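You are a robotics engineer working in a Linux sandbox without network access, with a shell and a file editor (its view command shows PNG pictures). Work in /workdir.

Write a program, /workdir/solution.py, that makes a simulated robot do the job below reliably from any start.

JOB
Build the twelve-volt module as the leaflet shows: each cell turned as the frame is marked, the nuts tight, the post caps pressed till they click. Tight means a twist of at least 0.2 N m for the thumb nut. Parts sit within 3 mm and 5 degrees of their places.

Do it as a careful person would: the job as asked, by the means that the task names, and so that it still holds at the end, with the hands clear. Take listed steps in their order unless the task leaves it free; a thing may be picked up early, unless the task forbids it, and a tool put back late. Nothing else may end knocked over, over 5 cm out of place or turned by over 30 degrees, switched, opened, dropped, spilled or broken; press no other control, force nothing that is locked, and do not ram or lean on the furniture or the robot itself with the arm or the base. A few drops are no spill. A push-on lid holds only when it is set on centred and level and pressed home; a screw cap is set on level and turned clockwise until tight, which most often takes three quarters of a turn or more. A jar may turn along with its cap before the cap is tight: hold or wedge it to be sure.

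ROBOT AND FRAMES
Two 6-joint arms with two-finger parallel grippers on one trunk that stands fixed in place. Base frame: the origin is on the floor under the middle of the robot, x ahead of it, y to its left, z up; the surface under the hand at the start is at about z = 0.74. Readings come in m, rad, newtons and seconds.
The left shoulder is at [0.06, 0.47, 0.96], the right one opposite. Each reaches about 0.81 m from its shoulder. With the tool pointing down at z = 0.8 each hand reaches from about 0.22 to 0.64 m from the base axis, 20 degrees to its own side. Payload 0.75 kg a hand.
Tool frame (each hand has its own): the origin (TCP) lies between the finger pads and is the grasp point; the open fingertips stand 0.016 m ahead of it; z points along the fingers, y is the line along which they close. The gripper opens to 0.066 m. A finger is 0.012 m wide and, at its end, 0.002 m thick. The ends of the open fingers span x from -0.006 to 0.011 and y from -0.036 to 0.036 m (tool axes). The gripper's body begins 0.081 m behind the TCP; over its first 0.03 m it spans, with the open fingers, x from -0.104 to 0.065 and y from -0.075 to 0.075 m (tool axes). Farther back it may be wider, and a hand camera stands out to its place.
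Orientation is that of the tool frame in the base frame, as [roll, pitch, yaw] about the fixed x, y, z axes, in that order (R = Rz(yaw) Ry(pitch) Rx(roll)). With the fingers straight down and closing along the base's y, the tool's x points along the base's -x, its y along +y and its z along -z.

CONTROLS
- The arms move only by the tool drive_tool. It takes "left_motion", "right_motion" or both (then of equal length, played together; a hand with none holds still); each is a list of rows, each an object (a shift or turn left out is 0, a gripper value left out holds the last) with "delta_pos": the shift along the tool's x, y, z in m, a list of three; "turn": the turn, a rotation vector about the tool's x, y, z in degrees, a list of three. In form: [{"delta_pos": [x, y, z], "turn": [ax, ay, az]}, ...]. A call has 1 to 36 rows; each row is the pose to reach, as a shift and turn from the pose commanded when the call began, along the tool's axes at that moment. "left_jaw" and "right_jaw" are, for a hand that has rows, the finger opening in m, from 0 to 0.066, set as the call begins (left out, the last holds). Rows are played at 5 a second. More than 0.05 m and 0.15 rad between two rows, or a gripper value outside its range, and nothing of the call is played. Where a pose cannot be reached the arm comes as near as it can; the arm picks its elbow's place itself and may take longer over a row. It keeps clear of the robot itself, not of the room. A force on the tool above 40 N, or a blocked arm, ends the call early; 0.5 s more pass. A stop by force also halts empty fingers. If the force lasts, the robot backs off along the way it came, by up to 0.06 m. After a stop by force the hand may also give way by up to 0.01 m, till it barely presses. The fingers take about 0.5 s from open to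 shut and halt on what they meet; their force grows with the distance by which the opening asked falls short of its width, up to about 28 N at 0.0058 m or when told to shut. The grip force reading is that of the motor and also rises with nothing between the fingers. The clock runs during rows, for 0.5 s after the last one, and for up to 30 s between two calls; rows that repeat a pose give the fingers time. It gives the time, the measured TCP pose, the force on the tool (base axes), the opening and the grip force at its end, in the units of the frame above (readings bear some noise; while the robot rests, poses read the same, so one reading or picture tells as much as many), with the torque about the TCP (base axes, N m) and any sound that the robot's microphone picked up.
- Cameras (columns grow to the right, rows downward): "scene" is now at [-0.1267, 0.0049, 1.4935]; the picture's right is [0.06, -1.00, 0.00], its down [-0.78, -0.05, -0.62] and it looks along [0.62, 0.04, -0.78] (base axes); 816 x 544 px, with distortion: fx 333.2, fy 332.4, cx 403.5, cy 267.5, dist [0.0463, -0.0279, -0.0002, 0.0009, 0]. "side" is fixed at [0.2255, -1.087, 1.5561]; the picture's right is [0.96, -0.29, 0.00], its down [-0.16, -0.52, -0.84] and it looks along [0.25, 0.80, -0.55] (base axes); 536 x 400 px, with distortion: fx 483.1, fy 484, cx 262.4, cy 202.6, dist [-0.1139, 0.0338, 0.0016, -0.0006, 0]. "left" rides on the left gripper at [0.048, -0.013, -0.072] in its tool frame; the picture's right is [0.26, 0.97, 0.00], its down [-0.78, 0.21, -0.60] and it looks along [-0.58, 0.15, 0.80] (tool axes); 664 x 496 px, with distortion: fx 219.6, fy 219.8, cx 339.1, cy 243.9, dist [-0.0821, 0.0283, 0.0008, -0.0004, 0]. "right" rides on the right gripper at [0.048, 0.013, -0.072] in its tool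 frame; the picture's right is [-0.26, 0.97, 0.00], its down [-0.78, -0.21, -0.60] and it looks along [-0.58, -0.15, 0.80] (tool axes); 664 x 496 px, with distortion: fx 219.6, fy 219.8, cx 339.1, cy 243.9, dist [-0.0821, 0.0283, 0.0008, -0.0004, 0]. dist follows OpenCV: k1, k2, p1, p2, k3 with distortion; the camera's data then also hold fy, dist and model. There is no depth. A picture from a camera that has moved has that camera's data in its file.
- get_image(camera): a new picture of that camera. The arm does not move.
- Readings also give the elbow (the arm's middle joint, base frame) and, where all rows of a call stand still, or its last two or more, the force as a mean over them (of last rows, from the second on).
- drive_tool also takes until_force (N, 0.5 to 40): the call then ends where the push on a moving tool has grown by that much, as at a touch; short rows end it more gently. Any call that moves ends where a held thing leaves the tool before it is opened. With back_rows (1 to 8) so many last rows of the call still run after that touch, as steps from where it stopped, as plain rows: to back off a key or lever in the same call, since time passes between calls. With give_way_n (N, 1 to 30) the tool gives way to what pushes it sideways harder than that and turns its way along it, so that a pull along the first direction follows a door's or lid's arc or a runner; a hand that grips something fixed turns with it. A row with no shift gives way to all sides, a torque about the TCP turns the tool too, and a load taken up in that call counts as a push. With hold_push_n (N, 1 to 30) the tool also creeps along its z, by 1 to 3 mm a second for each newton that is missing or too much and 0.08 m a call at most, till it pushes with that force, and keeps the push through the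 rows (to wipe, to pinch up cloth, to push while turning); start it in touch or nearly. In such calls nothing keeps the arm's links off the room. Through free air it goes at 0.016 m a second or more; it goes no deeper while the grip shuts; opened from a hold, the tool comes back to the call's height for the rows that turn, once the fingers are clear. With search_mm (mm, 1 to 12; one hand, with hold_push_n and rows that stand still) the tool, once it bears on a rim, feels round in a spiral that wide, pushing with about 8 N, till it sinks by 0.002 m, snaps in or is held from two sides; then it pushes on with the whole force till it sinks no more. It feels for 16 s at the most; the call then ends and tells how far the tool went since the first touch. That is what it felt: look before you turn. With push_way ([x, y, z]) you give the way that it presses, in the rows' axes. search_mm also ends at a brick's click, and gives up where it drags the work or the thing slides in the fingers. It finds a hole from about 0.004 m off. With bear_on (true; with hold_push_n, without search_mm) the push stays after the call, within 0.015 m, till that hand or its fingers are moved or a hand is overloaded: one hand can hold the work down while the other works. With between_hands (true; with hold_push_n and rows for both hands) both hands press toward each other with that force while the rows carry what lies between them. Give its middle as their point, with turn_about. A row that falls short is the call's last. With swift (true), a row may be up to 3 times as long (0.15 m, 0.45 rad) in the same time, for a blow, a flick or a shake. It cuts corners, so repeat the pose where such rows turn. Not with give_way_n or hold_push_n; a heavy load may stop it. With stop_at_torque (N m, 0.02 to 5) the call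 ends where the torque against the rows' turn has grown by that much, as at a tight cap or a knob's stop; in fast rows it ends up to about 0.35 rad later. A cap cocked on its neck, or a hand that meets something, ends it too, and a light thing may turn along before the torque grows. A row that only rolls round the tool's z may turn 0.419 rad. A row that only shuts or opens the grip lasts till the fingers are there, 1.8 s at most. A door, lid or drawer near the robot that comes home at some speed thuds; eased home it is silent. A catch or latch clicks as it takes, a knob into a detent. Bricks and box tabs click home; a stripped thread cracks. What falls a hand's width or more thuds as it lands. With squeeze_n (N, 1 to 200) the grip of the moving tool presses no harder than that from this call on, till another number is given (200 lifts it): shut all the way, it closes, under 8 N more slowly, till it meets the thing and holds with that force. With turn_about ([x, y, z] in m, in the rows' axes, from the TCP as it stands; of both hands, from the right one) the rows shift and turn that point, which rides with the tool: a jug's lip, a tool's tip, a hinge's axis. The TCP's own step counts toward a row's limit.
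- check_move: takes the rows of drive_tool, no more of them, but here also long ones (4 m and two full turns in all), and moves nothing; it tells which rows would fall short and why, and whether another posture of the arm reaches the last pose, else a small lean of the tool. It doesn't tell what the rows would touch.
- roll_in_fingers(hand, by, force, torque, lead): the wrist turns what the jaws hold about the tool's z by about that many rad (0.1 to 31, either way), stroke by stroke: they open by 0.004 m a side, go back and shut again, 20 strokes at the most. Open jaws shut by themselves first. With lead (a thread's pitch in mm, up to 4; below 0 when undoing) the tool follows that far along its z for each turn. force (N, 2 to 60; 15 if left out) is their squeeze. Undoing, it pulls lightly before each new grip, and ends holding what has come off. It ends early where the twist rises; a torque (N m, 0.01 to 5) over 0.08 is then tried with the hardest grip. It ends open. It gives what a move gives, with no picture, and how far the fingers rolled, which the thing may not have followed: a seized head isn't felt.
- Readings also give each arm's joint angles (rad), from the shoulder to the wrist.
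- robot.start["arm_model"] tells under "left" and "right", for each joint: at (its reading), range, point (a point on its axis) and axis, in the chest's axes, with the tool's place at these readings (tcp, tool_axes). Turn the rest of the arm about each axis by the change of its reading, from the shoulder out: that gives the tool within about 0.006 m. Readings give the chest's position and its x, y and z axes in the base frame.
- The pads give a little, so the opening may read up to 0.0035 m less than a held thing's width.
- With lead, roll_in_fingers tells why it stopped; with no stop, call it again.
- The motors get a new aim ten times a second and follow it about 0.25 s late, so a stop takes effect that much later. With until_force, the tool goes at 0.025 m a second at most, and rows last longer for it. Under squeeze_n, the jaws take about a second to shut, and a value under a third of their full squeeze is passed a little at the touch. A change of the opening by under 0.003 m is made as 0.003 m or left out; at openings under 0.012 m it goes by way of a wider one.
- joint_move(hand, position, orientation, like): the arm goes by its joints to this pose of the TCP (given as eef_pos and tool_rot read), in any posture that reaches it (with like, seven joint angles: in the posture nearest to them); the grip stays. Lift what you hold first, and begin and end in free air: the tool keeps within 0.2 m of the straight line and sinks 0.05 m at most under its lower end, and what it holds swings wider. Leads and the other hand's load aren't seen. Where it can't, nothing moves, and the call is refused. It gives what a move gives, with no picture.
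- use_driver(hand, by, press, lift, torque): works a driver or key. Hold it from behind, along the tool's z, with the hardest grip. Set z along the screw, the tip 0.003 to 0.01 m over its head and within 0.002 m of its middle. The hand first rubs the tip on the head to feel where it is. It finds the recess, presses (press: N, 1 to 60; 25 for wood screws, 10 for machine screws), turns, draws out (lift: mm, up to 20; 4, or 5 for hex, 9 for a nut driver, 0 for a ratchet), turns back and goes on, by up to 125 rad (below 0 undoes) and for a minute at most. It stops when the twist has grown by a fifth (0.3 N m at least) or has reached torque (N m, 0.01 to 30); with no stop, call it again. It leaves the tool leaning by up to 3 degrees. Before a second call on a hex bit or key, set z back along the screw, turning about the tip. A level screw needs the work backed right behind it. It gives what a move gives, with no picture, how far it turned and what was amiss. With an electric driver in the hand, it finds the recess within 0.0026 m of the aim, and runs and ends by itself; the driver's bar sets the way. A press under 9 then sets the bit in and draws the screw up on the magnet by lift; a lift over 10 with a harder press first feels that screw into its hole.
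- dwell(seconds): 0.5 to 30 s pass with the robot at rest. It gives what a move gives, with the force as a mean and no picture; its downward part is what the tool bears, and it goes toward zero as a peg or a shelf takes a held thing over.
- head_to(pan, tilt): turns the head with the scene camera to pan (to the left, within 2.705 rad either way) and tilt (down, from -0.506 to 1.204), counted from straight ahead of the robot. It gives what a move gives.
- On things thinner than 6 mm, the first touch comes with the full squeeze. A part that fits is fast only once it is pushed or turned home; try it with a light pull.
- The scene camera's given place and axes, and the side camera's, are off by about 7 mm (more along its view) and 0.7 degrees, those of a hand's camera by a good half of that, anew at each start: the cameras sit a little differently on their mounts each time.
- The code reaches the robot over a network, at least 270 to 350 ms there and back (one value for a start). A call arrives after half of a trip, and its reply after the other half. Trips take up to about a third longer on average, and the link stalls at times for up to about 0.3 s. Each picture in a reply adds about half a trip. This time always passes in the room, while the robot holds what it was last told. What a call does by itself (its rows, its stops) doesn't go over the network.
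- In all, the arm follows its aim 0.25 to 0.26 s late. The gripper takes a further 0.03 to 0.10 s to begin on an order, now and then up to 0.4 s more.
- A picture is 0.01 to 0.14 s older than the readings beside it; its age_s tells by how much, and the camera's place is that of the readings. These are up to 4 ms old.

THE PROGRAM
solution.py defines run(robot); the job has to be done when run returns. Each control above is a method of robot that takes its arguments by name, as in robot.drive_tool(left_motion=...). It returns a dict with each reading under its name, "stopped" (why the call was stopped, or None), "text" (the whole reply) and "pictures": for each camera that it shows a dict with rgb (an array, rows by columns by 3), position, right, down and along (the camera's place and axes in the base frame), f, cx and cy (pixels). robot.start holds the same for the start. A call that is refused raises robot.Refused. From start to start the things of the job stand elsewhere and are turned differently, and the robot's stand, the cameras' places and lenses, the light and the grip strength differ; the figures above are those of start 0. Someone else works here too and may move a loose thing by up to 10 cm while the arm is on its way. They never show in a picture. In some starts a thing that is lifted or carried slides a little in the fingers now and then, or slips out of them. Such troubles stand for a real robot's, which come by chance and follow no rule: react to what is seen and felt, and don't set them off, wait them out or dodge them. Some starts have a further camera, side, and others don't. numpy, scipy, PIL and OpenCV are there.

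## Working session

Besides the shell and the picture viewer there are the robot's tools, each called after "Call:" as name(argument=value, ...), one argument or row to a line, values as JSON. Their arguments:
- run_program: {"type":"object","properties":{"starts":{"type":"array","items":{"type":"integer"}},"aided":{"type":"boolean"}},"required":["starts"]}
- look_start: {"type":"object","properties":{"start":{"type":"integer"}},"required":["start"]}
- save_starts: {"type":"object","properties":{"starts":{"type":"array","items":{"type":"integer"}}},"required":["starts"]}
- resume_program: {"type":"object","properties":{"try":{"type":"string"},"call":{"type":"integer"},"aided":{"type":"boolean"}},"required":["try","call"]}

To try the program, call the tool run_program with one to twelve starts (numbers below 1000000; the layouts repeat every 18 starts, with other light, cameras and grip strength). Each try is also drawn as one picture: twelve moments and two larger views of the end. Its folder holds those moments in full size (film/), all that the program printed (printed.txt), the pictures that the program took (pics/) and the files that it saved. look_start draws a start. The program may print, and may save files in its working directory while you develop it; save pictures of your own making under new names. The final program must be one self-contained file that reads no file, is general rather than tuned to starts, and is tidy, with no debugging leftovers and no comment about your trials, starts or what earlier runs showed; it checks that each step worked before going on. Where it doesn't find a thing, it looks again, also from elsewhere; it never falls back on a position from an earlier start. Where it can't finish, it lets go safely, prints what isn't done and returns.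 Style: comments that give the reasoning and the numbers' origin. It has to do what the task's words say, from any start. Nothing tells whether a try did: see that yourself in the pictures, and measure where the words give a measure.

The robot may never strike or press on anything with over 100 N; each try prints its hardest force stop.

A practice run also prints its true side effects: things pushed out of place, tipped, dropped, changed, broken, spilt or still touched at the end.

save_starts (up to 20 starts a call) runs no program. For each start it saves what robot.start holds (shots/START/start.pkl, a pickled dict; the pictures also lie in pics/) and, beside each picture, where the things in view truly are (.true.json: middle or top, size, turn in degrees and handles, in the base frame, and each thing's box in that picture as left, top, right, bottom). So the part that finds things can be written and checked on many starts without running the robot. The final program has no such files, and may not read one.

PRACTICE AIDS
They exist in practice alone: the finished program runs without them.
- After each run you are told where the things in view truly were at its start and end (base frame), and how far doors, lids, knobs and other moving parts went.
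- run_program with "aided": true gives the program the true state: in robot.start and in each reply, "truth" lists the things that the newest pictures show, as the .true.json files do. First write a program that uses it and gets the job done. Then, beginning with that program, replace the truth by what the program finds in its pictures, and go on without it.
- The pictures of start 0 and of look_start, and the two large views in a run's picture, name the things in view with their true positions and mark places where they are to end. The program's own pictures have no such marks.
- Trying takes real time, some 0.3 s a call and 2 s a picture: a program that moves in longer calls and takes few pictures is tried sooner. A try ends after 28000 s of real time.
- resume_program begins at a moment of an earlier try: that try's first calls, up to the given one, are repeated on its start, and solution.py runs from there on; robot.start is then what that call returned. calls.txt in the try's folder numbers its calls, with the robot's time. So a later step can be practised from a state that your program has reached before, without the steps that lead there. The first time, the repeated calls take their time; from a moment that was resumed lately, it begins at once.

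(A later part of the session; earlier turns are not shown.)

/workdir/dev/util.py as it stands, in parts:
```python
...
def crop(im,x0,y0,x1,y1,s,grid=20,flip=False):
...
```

View /tmp/a33.png

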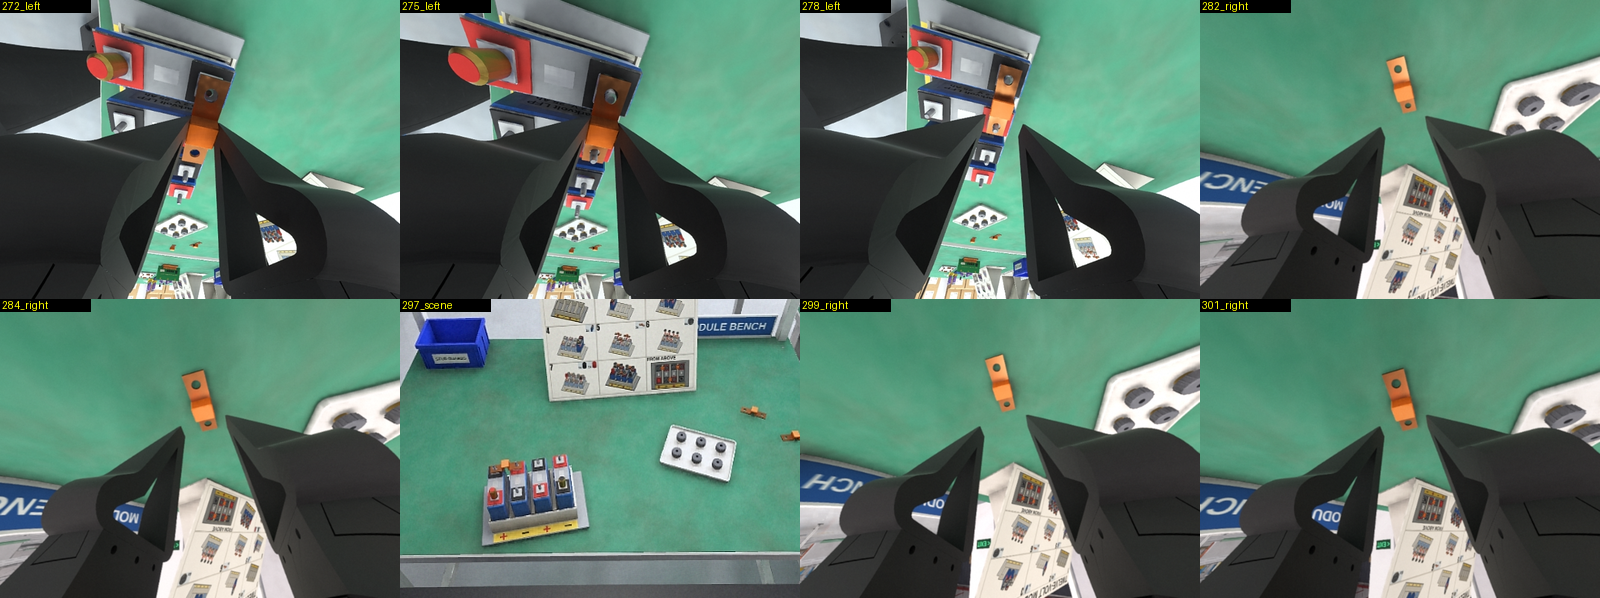

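View /tmp/a39.png

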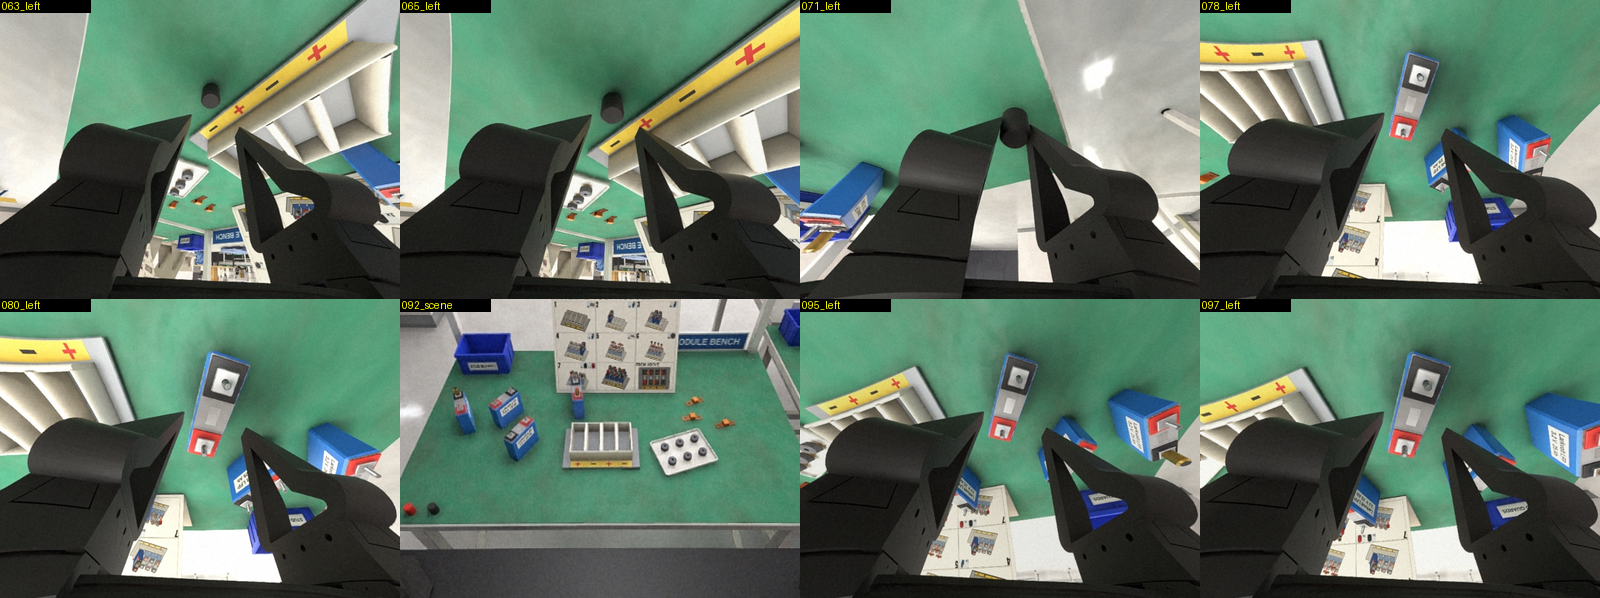

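View /tmp/a45a.png

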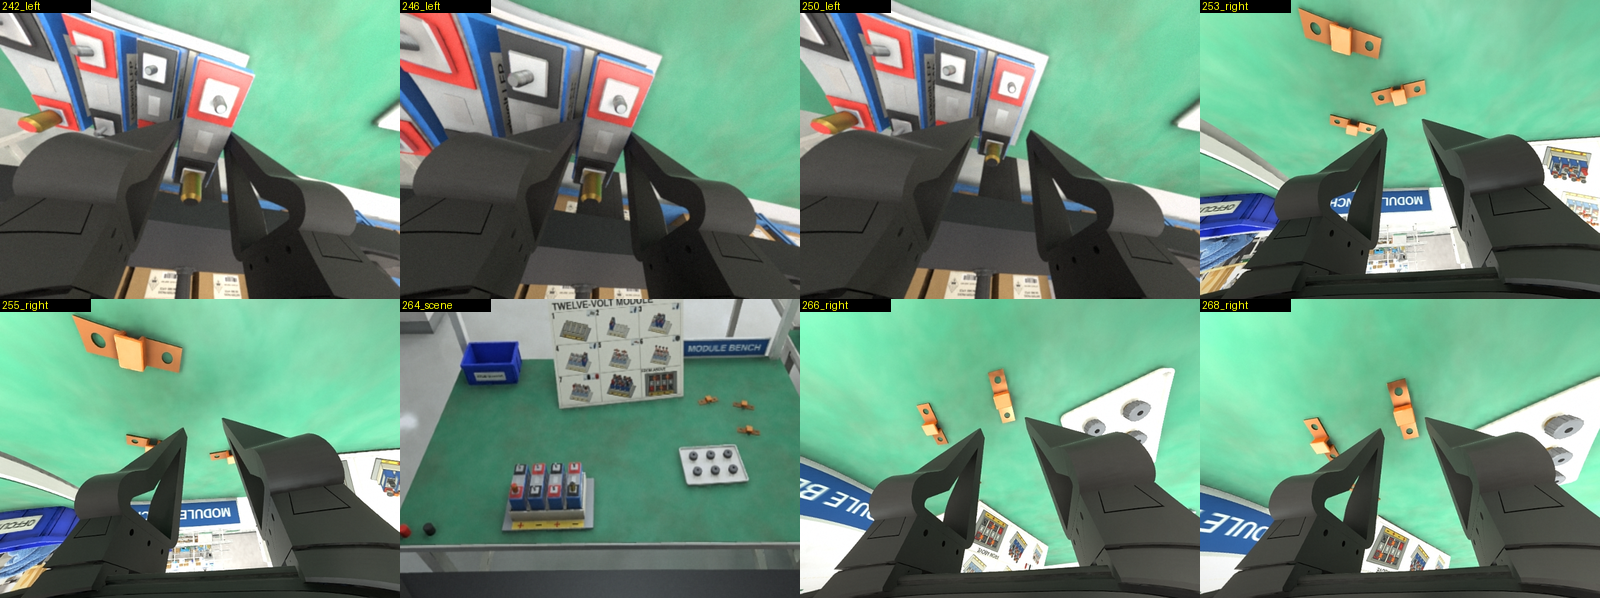

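View /tmp/a45b.png

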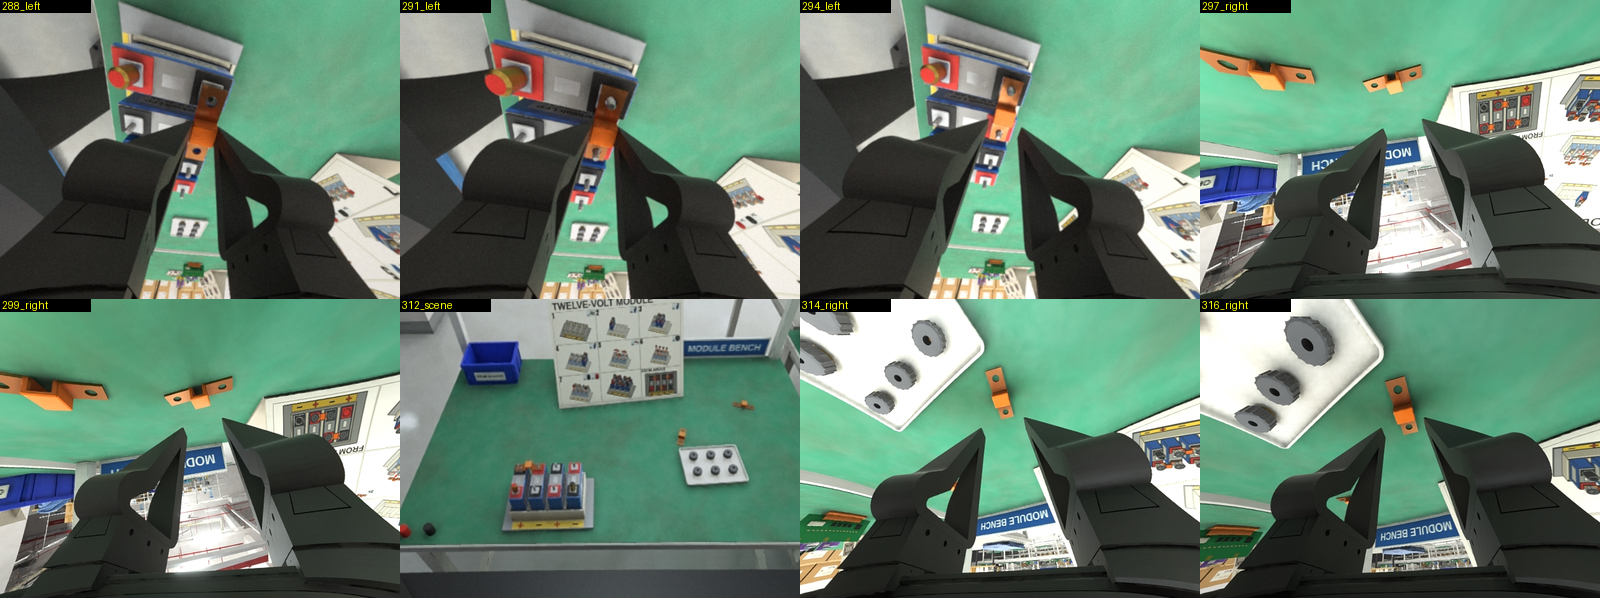

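View /tmp/a47.png

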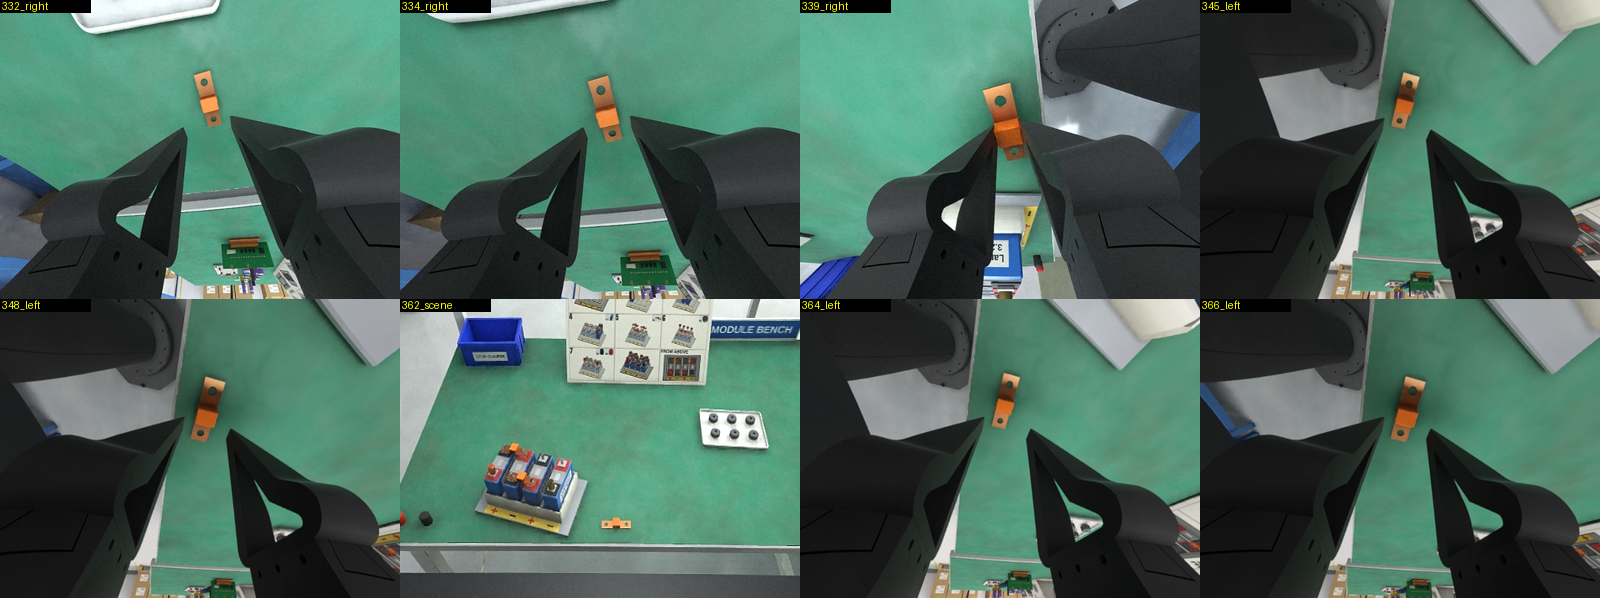

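```bash
cd /workdir; python3 - <<'E'
import glob,os
for s,n in((33,297),(39,92),(45,264),(45,312),(47,362)):
    d=f'runs/039_start{s}'; L=[l.split() for l in open(d+'/calls.txt')]
    g=[int(l[0]) for l in L if l[3]=='get_image']
    fs=sorted((os.path.basename(f) for f in glob.glob(d+'/pics/*.png') if not os.path.basename(f).startswith('000')),key=lambda f:int(f.split('_')[0]))
    assert len(fs)==len(g); k=[i for i,f in enumerate(fs) if int(f.split('_')[0])==n][0]
    print(s,fs[k-1],fs[k],' | '.join(f'{l[0]} {l[1]} {l[3][:5]}' for l in L[g[k-1]-1:g[k]]))
E
python3 - <<'E'
from PIL import Image
d='/workdir/runs/039_start45/pics/'
im=Image.new('RGB',(1328,496+330))
im.paste(Image.open(d+'253_right.png'),(0,0)); im.paste(Image.open(d+'255_right.png'),(664,0))
for i,f in enumerate(('050','264','312')): im.paste(Image.open(d+f+'_scene.png').crop((450,180,620,310)).resize((432,330),Image.LANCZOS),(i*442,496))
im.save('/tmp/b.png')
E
```

```text
33 284_right.png 297_scene.png 245 501.0 get_i | 246 502.8 drive | 247 504.2 drive | 248 506.9 drive | 249 508.0 drive | 250 509.4 drive | 251 511.2 drive | 252 512.2 joint | 253 513.9 drive | 254 515.9 joint | 255 520.4 drive | 256 523.2 joint | 257 523.6 get_i
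39 080_left.png 092_scene.png 62 127.8 get_i | 63 129.5 drive | 64 131.0 drive | 65 133.8 drive | 66 134.8 drive | 67 136.5 drive | 68 138.3 drive | 69 139.4 joint | 70 141.6 drive | 71 143.8 joint | 72 144.2 get_i
45 255_right.png 264_scene.png 217 453.8 get_i | 218 457.1 drive | 219 458.3 drive | 220 460.1 drive | 221 461.9 drive | 222 463.9 joint | 223 468.6 drive | 224 471.4 joint | 225 471.8 get_i
45 299_right.png 312_scene.png 258 543.5 get_i | 259 545.7 drive | 260 547.2 drive | 261 552.1 drive | 262 553.2 drive | 263 554.7 drive | 264 556.5 drive | 265 557.5 joint | 266 559.2 drive | 267 561.2 joint | 268 564.8 drive | 269 567.6 joint | 270 567.9 get_i
47 348_left.png 362_scene.png 305 623.9 get_i | 306 625.5 drive | 307 627.0 drive | 308 628.5 drive | 309 630.0 drive | 310 632.5 drive | 311 633.7 drive | 312 635.6 drive | 313 637.5 drive | 314 638.5 joint | 315 642.5 drive | 316 645.4 joint | 317 647.1 drive | 318 649.3 joint | 319 649.6 get_i
```

View /tmp/b.png

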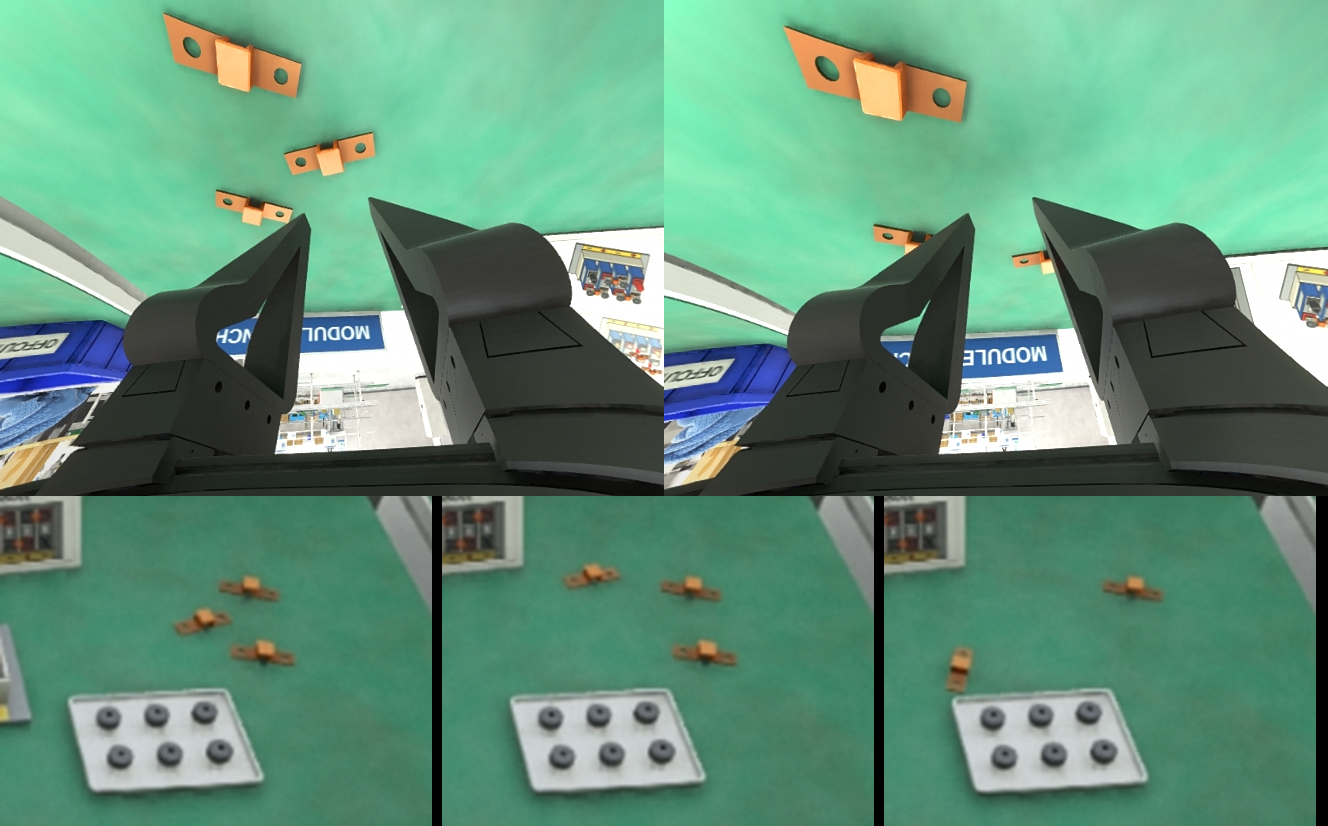

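```bash
cd /workdir; cmp solution.py dev/solution_run039.py && cat > solution.py <<'E'
def run(robot):
    s = robot.start
    print('stopped:', s.get('stopped'), '| heard:', s.get('heard'), '| widths:', s.get('left_width'), s.get('right_width'))
    print('left', s.get('left_eef_pos'), 'right', s.get('right_eef_pos'))
E
```

```text
(no output)
```

Call:
resume_program(
  try="039_start33",
  call=248,
)

```text
start 33: the program ran to its end; ended at 507 s after 0 calls; force stops 0; side effects: none; picture: runs/040_start33/film.png
truly, at the start (base frame, m): module frame middle [0.583, 0.038, 0.762], turned -81.0 degrees; red-post cell middle [0.602, 0.214, 0.793], turned -96.0 degrees; two-stud cell middle [0.596, 0.274, 0.79], turned 85.0 degrees; two-stud cell middle [0.601, 0.384, 0.79], turned -90.0 degrees; black-post cell middle [0.556, 0.496, 0.793], turned -111.0 degrees; sleeved copper link middle [0.729, -0.325, 0.747], turned -119.0 degrees; sleeved copper link middle [0.663, -0.382, 0.747], turned -111.0 degrees; sleeved copper link middle [0.545, -0.378, 0.747], turned -88.0 degrees; thumb nut middle [0.524, -0.159, 0.753], turned -110.0 degrees; thumb nut middle [0.507, -0.206, 0.753], turned -110.0 degrees; thumb nut middle [0.49, -0.253, 0.753], turned -110.0 degrees; thumb nut middle [0.573, -0.177, 0.753], turned -110.0 degrees; thumb nut middle [0.556, -0.224, 0.753], turned -110.0 degrees; thumb nut middle [0.538, -0.271, 0.753], turned -110.0 degrees; red post cap middle [0.443, 0.114, 0.753], turned -64.0 degrees; black post cap middle [0.412, 0.0, 0.753], turned -82.0 degrees
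truly, at the end (base frame, m): module frame middle [0.388, 0.177, 0.762], turned -80.0 degrees; red-post cell middle [0.382, 0.247, 0.802], turned -80.0 degrees; two-stud cell middle [0.399, 0.156, 0.799], turned -80.0 degrees; two-stud cell middle [0.391, 0.201, 0.799], turned 100.0 degrees; black-post cell middle [0.407, 0.11, 0.802], turned 100.0 degrees; sleeved copper link middle [0.419, 0.229, 0.842], turned -80.0 degrees; sleeved copper link middle [0.666, -0.386, 0.747], turned -115.0 degrees; sleeved copper link middle [0.581, -0.471, 0.747], turned -87.0 degrees; thumb nut middle [0.524, -0.159, 0.753], turned -110.0 degrees; thumb nut middle [0.507, -0.206, 0.753], turned -110.0 degrees; thumb nut middle [0.49, -0.253, 0.753], turned -110.0 degrees; thumb nut middle [0.573, -0.177, 0.753], turned -110.0 degrees; thumb nut middle [0.556, -0.224, 0.753], turned -110.0 degrees; thumb nut middle [0.538, -0.271, 0.753], turned -110.0 degrees; red post cap middle [0.32, 0.482, 0.753], turned -18.0 degrees; black post cap middle [0.318, 0.54, 0.753], turned -8.0 degrees
stopped: stopped in row 7 (right hand): the held thing left the tool; the commanded pose is now the measured one | heard: None | widths: 0.0248 0.0
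left [0.3145, 0.344, 0.9423] right [0.657, -0.3736, 0.8028]
```

Call:
resume_program(
  try="039_start39",
  call=65,
)

```text
start 39: the program ran to its end; ended at 134 s after 0 calls; force stops 0; side effects: none; picture: runs/041_start39/film.png
truly, at the start (base frame, m): module frame middle [0.519, 0.04, 0.762], turned -90.0 degrees; red-post cell middle [0.684, 0.122, 0.793], turned -81.0 degrees; two-stud cell middle [0.52, 0.276, 0.79], turned 72.0 degrees; two-stud cell middle [0.643, 0.348, 0.79], turned -127.0 degrees; black-post cell middle [0.623, 0.479, 0.793], turned -68.0 degrees; sleeved copper link middle [0.713, -0.28, 0.747], turned -68.0 degrees; sleeved copper link middle [0.641, -0.26, 0.747], turned -85.0 degrees; sleeved copper link middle [0.613, -0.363, 0.747], turned -76.0 degrees; thumb nut middle [0.462, -0.17, 0.753], turned -71.0 degrees; thumb nut middle [0.478, -0.218, 0.753], turned -71.0 degrees; thumb nut middle [0.494, -0.265, 0.753], turned -71.0 degrees; thumb nut middle [0.511, -0.154, 0.753], turned -71.0 degrees; thumb nut middle [0.527, -0.201, 0.753], turned -71.0 degrees; thumb nut middle [0.543, -0.248, 0.753], turned -71.0 degrees; red post cap middle [0.402, 0.094, 0.753], turned -92.0 degrees; black post cap middle [0.417, 0.004, 0.753], turned -88.0 degrees
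truly, at the end (base frame, m): module frame middle [0.519, 0.04, 0.762], turned -90.0 degrees; red-post cell middle [0.684, 0.122, 0.793], turned -81.0 degrees; two-stud cell middle [0.521, 0.278, 0.79], turned 59.0 degrees; two-stud cell middle [0.643, 0.348, 0.79], turned -127.0 degrees; black-post cell middle [0.623, 0.479, 0.793], turned -68.0 degrees; sleeved copper link middle [0.713, -0.28, 0.747], turned -68.0 degrees; sleeved copper link middle [0.641, -0.26, 0.747], turned -85.0 degrees; sleeved copper link middle [0.613, -0.363, 0.747], turned -76.0 degrees; thumb nut middle [0.462, -0.17, 0.753], turned -71.0 degrees; thumb nut middle [0.478, -0.218, 0.753], turned -71.0 degrees; thumb nut middle [0.494, -0.265, 0.753], turned -71.0 degrees; thumb nut middle [0.511, -0.154, 0.753], turned -71.0 degrees; thumb nut middle [0.527, -0.201, 0.753], turned -71.0 degrees; thumb nut middle [0.543, -0.248, 0.753], turned -71.0 degrees; red post cap middle [0.317, 0.542, 0.753], turned -16.0 degrees; black post cap middle [0.319, 0.482, 0.753], turned 13.0 degrees
stopped: stopped in row 9 (left hand): the held thing left the tool; the commanded pose is now the measured one | heard: None | widths: 0.0 0.066
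left [0.5195, 0.2816, 0.8613] right [0.2497, -0.5461, 1.0469]
```

Call:
resume_program(
  try="039_start45",
  call=261,
)

```text
start 45: the program ran to its end; ended at 552 s after 0 calls; force stops 0; side effects: none; picture: runs/042_start45/film.png
truly, at the start (base frame, m): module frame middle [0.596, -0.032, 0.762], turned -85.0 degrees; red-post cell middle [0.613, 0.153, 0.793], turned -122.0 degrees; two-stud cell middle [0.578, 0.249, 0.79], turned 99.0 degrees; two-stud cell middle [0.547, 0.324, 0.79], turned -73.0 degrees; black-post cell middle [0.697, 0.411, 0.793], turned -63.0 degrees; sleeved copper link middle [0.737, -0.429, 0.747], turned -108.0 degrees; sleeved copper link middle [0.683, -0.363, 0.747], turned -73.0 degrees; sleeved copper link middle [0.63, -0.417, 0.747], turned -102.0 degrees; thumb nut middle [0.475, -0.232, 0.753], turned -86.0 degrees; thumb nut middle [0.478, -0.282, 0.753], turned -86.0 degrees; thumb nut middle [0.481, -0.332, 0.753], turned -86.0 degrees; thumb nut middle [0.527, -0.229, 0.753], turned -86.0 degrees; thumb nut middle [0.53, -0.279, 0.753], turned -86.0 degrees; thumb nut middle [0.533, -0.329, 0.753], turned -86.0 degrees; red post cap middle [0.472, -0.063, 0.753], turned -61.0 degrees; black post cap middle [0.448, 0.034, 0.753], turned -64.0 degrees
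truly, at the end (base frame, m): module frame middle [0.388, 0.17, 0.762], turned -89.0 degrees; red-post cell middle [0.394, 0.239, 0.802], turned -89.0 degrees; two-stud cell middle [0.396, 0.147, 0.799], turned -89.0 degrees; two-stud cell middle [0.395, 0.193, 0.799], turned 91.0 degrees; black-post cell middle [0.397, 0.101, 0.802], turned 91.0 degrees; sleeved copper link middle [0.737, -0.429, 0.747], turned -108.0 degrees; sleeved copper link middle [0.611, -0.209, 0.747], turned -17.0 degrees; sleeved copper link middle [0.427, 0.216, 0.842], turned 91.0 degrees; thumb nut middle [0.475, -0.232, 0.753], turned -86.0 degrees; thumb nut middle [0.478, -0.282, 0.753], turned -86.0 degrees; thumb nut middle [0.481, -0.332, 0.753], turned -86.0 degrees; thumb nut middle [0.527, -0.229, 0.753], turned -86.0 degrees; thumb nut middle [0.53, -0.279, 0.753], turned -86.0 degrees; thumb nut middle [0.533, -0.329, 0.753], turned -86.0 degrees; red post cap middle [0.312, 0.523, 0.753], turned 119.0 degrees; black post cap middle [0.317, 0.463, 0.753], turned 10.0 degrees
stopped: stopped in row 18 (right hand): the held thing left the tool; the commanded pose is now the measured one | heard: None | widths: 0.0248 0.0
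left [0.3151, 0.347, 0.9413] right [0.5529, -0.1758, 0.8096]
```

Call:
resume_program(
  try="039_start47",
  call=310,
)

```text
start 47: the program ran to its end; ended at 633 s after 0 calls; force stops 0; side effects: none; picture: runs/043_start47/film.png
truly, at the start (base frame, m): module frame middle [0.568, -0.08, 0.762], turned -103.0 degrees; red-post cell middle [0.672, 0.111, 0.793], turned -110.0 degrees; two-stud cell middle [0.507, 0.165, 0.79], turned 100.0 degrees; two-stud cell middle [0.653, 0.27, 0.79], turned -69.0 degrees; black-post cell middle [0.513, 0.269, 0.793], turned -86.0 degrees; sleeved copper link middle [0.638, -0.496, 0.747], turned -85.0 degrees; sleeved copper link middle [0.461, -0.372, 0.747], turned -76.0 degrees; sleeved copper link middle [0.458, -0.503, 0.747], turned -106.0 degrees; thumb nut middle [0.58, -0.278, 0.753], turned -93.0 degrees; thumb nut middle [0.577, -0.328, 0.753], turned -93.0 degrees; thumb nut middle [0.573, -0.378, 0.753], turned -93.0 degrees; thumb nut middle [0.631, -0.281, 0.753], turned -93.0 degrees; thumb nut middle [0.628, -0.331, 0.753], turned -93.0 degrees; thumb nut middle [0.625, -0.381, 0.753], turned -93.0 degrees; red post cap middle [0.375, -0.078, 0.753], turned -106.0 degrees; black post cap middle [0.384, -0.019, 0.753], turned -120.0 degrees
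truly, at the end (base frame, m): module frame middle [0.395, 0.188, 0.762], turned -105.0 degrees; red-post cell middle [0.421, 0.253, 0.802], turned -105.0 degrees; two-stud cell middle [0.409, 0.209, 0.799], turned 75.0 degrees; two-stud cell middle [0.397, 0.164, 0.799], turned -105.0 degrees; black-post cell middle [0.384, 0.12, 0.802], turned 75.0 degrees; sleeved copper link middle [0.327, -0.011, 0.747], turned 91.0 degrees; sleeved copper link middle [0.447, 0.223, 0.842], turned -106.0 degrees; sleeved copper link middle [0.373, 0.194, 0.842], turned -106.0 degrees; thumb nut middle [0.58, -0.278, 0.753], turned -93.0 degrees; thumb nut middle [0.577, -0.328, 0.753], turned -93.0 degrees; thumb nut middle [0.573, -0.378, 0.753], turned -93.0 degrees; thumb nut middle [0.631, -0.281, 0.753], turned -93.0 degrees; thumb nut middle [0.628, -0.331, 0.753], turned -93.0 degrees; thumb nut middle [0.625, -0.381, 0.753], turned -93.0 degrees; red post cap middle [0.333, 0.479, 0.753], turned -1.0 degrees; black post cap middle [0.333, 0.419, 0.753], turned -40.0 degrees
stopped: stopped in row 7 (left hand): the held thing left the tool; the commanded pose is now the measured one | heard: None | widths: 0.0 0.0347
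left [0.3177, -0.0134, 0.8671] right [0.3119, -0.3431, 0.94]
```

```bash
cd /workdir; cp dev/solution_run039.py solution.py; md5sum solution.py runs/039_start18/solution.py
```

```text
bce8c163234d92ef8d971f843e751899  solution.py
bce8c163234d92ef8d971f843e751899  runs/039_start18/solution.py
```

```bash
cd /workdir; python3 - <<'E'
import glob,os
from PIL import Image,ImageDraw
W,H=400,299; im=Image.new('RGB',(4*W,3*H))
for i,d in enumerate(sorted(glob.glob('runs/039_*'))):
    f=sorted(glob.glob(d+'/pics/*_left.png'),key=lambda f:int(os.path.basename(f).split('_')[0]))[-1]
    p=Image.open(f).convert('RGB').crop((100,0,560,344)).resize((W,H),Image.LANCZOS); q=ImageDraw.Draw(p); q.rectangle((0,0,80,12),fill='black'); q.text((2,0),d[9:],fill='yellow'); im.paste(p,(i%4*W,i//4*H))
im.save('/tmp/end.png')
E
cmp solution.py runs/039_start47/solution.py && echo same as tested; grep -nE "open\(|pickle|\.load\(|truth|imread|imwrite|# DEV|FINAL" solution.py | grep -v "arm.load()"; grep -n "^import\|^from\|print(" solution.py; python3 -m py_compile solution.py && echo compiles
```

```text
same as tested
14:import collections
15:import copy
16:import functools
17:import itertools
19:import cv2
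20:import numpy as np
21:from scipy import ndimage
22:from scipy.spatial import ConvexHull
23:from scipy.spatial.transform import Rotation
2235:            print('The module is built.')
2237:            print(f'Not done, since {trouble}:', ', '.join(kind for kind, _ in STEPS[self.done:]))
2241:            print(f'The hands are not clear, since {trouble}.')
compiles
```

View /tmp/end.png

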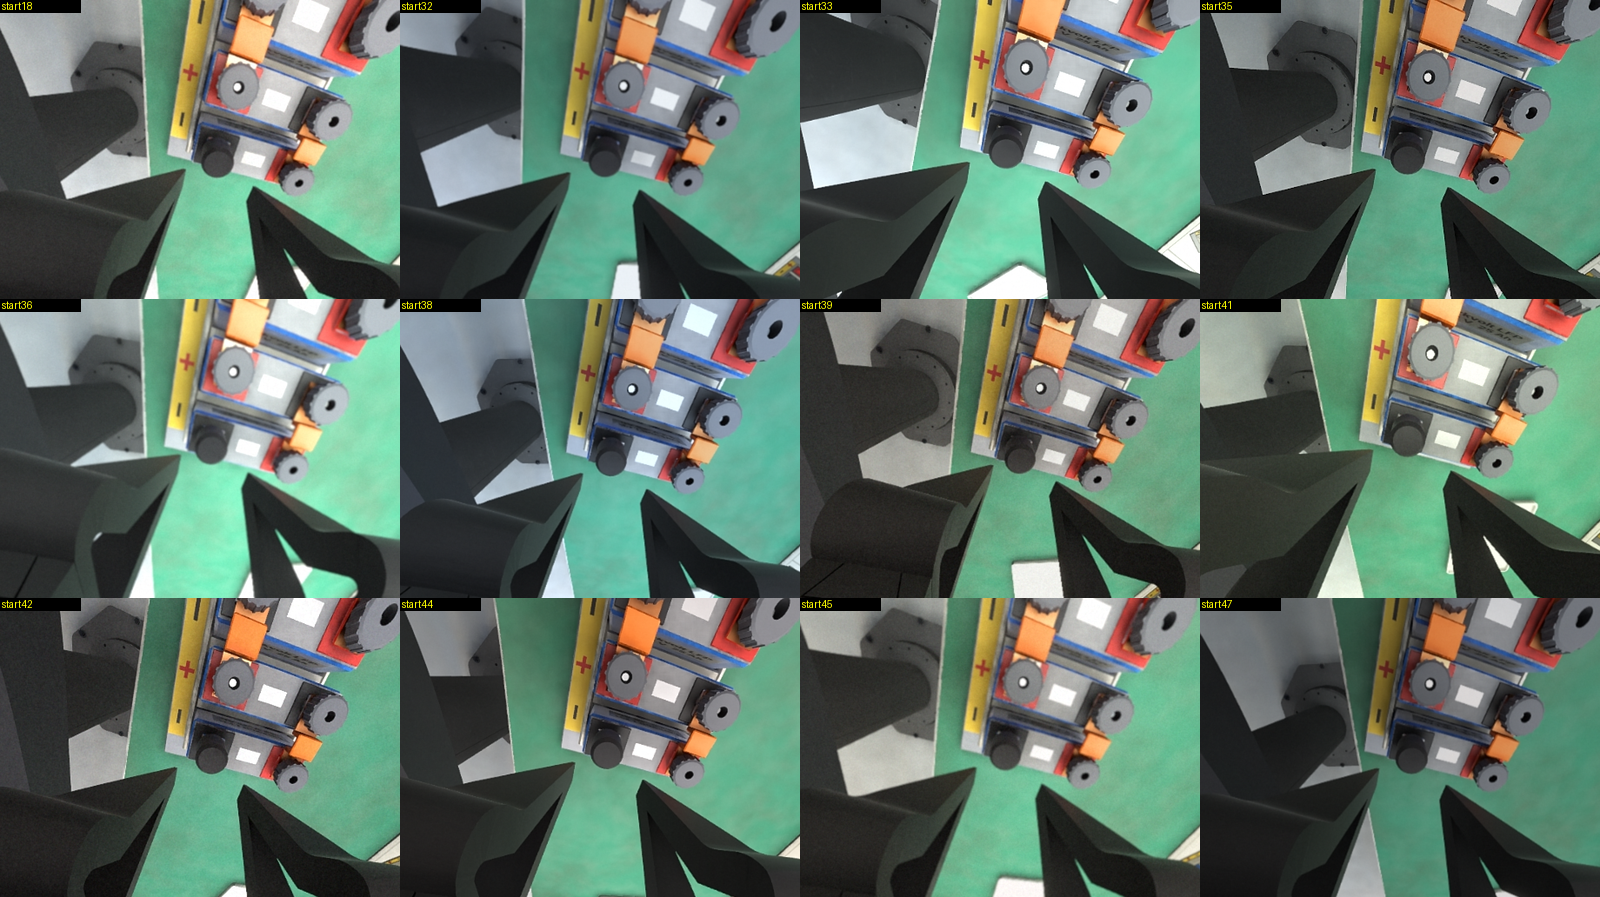

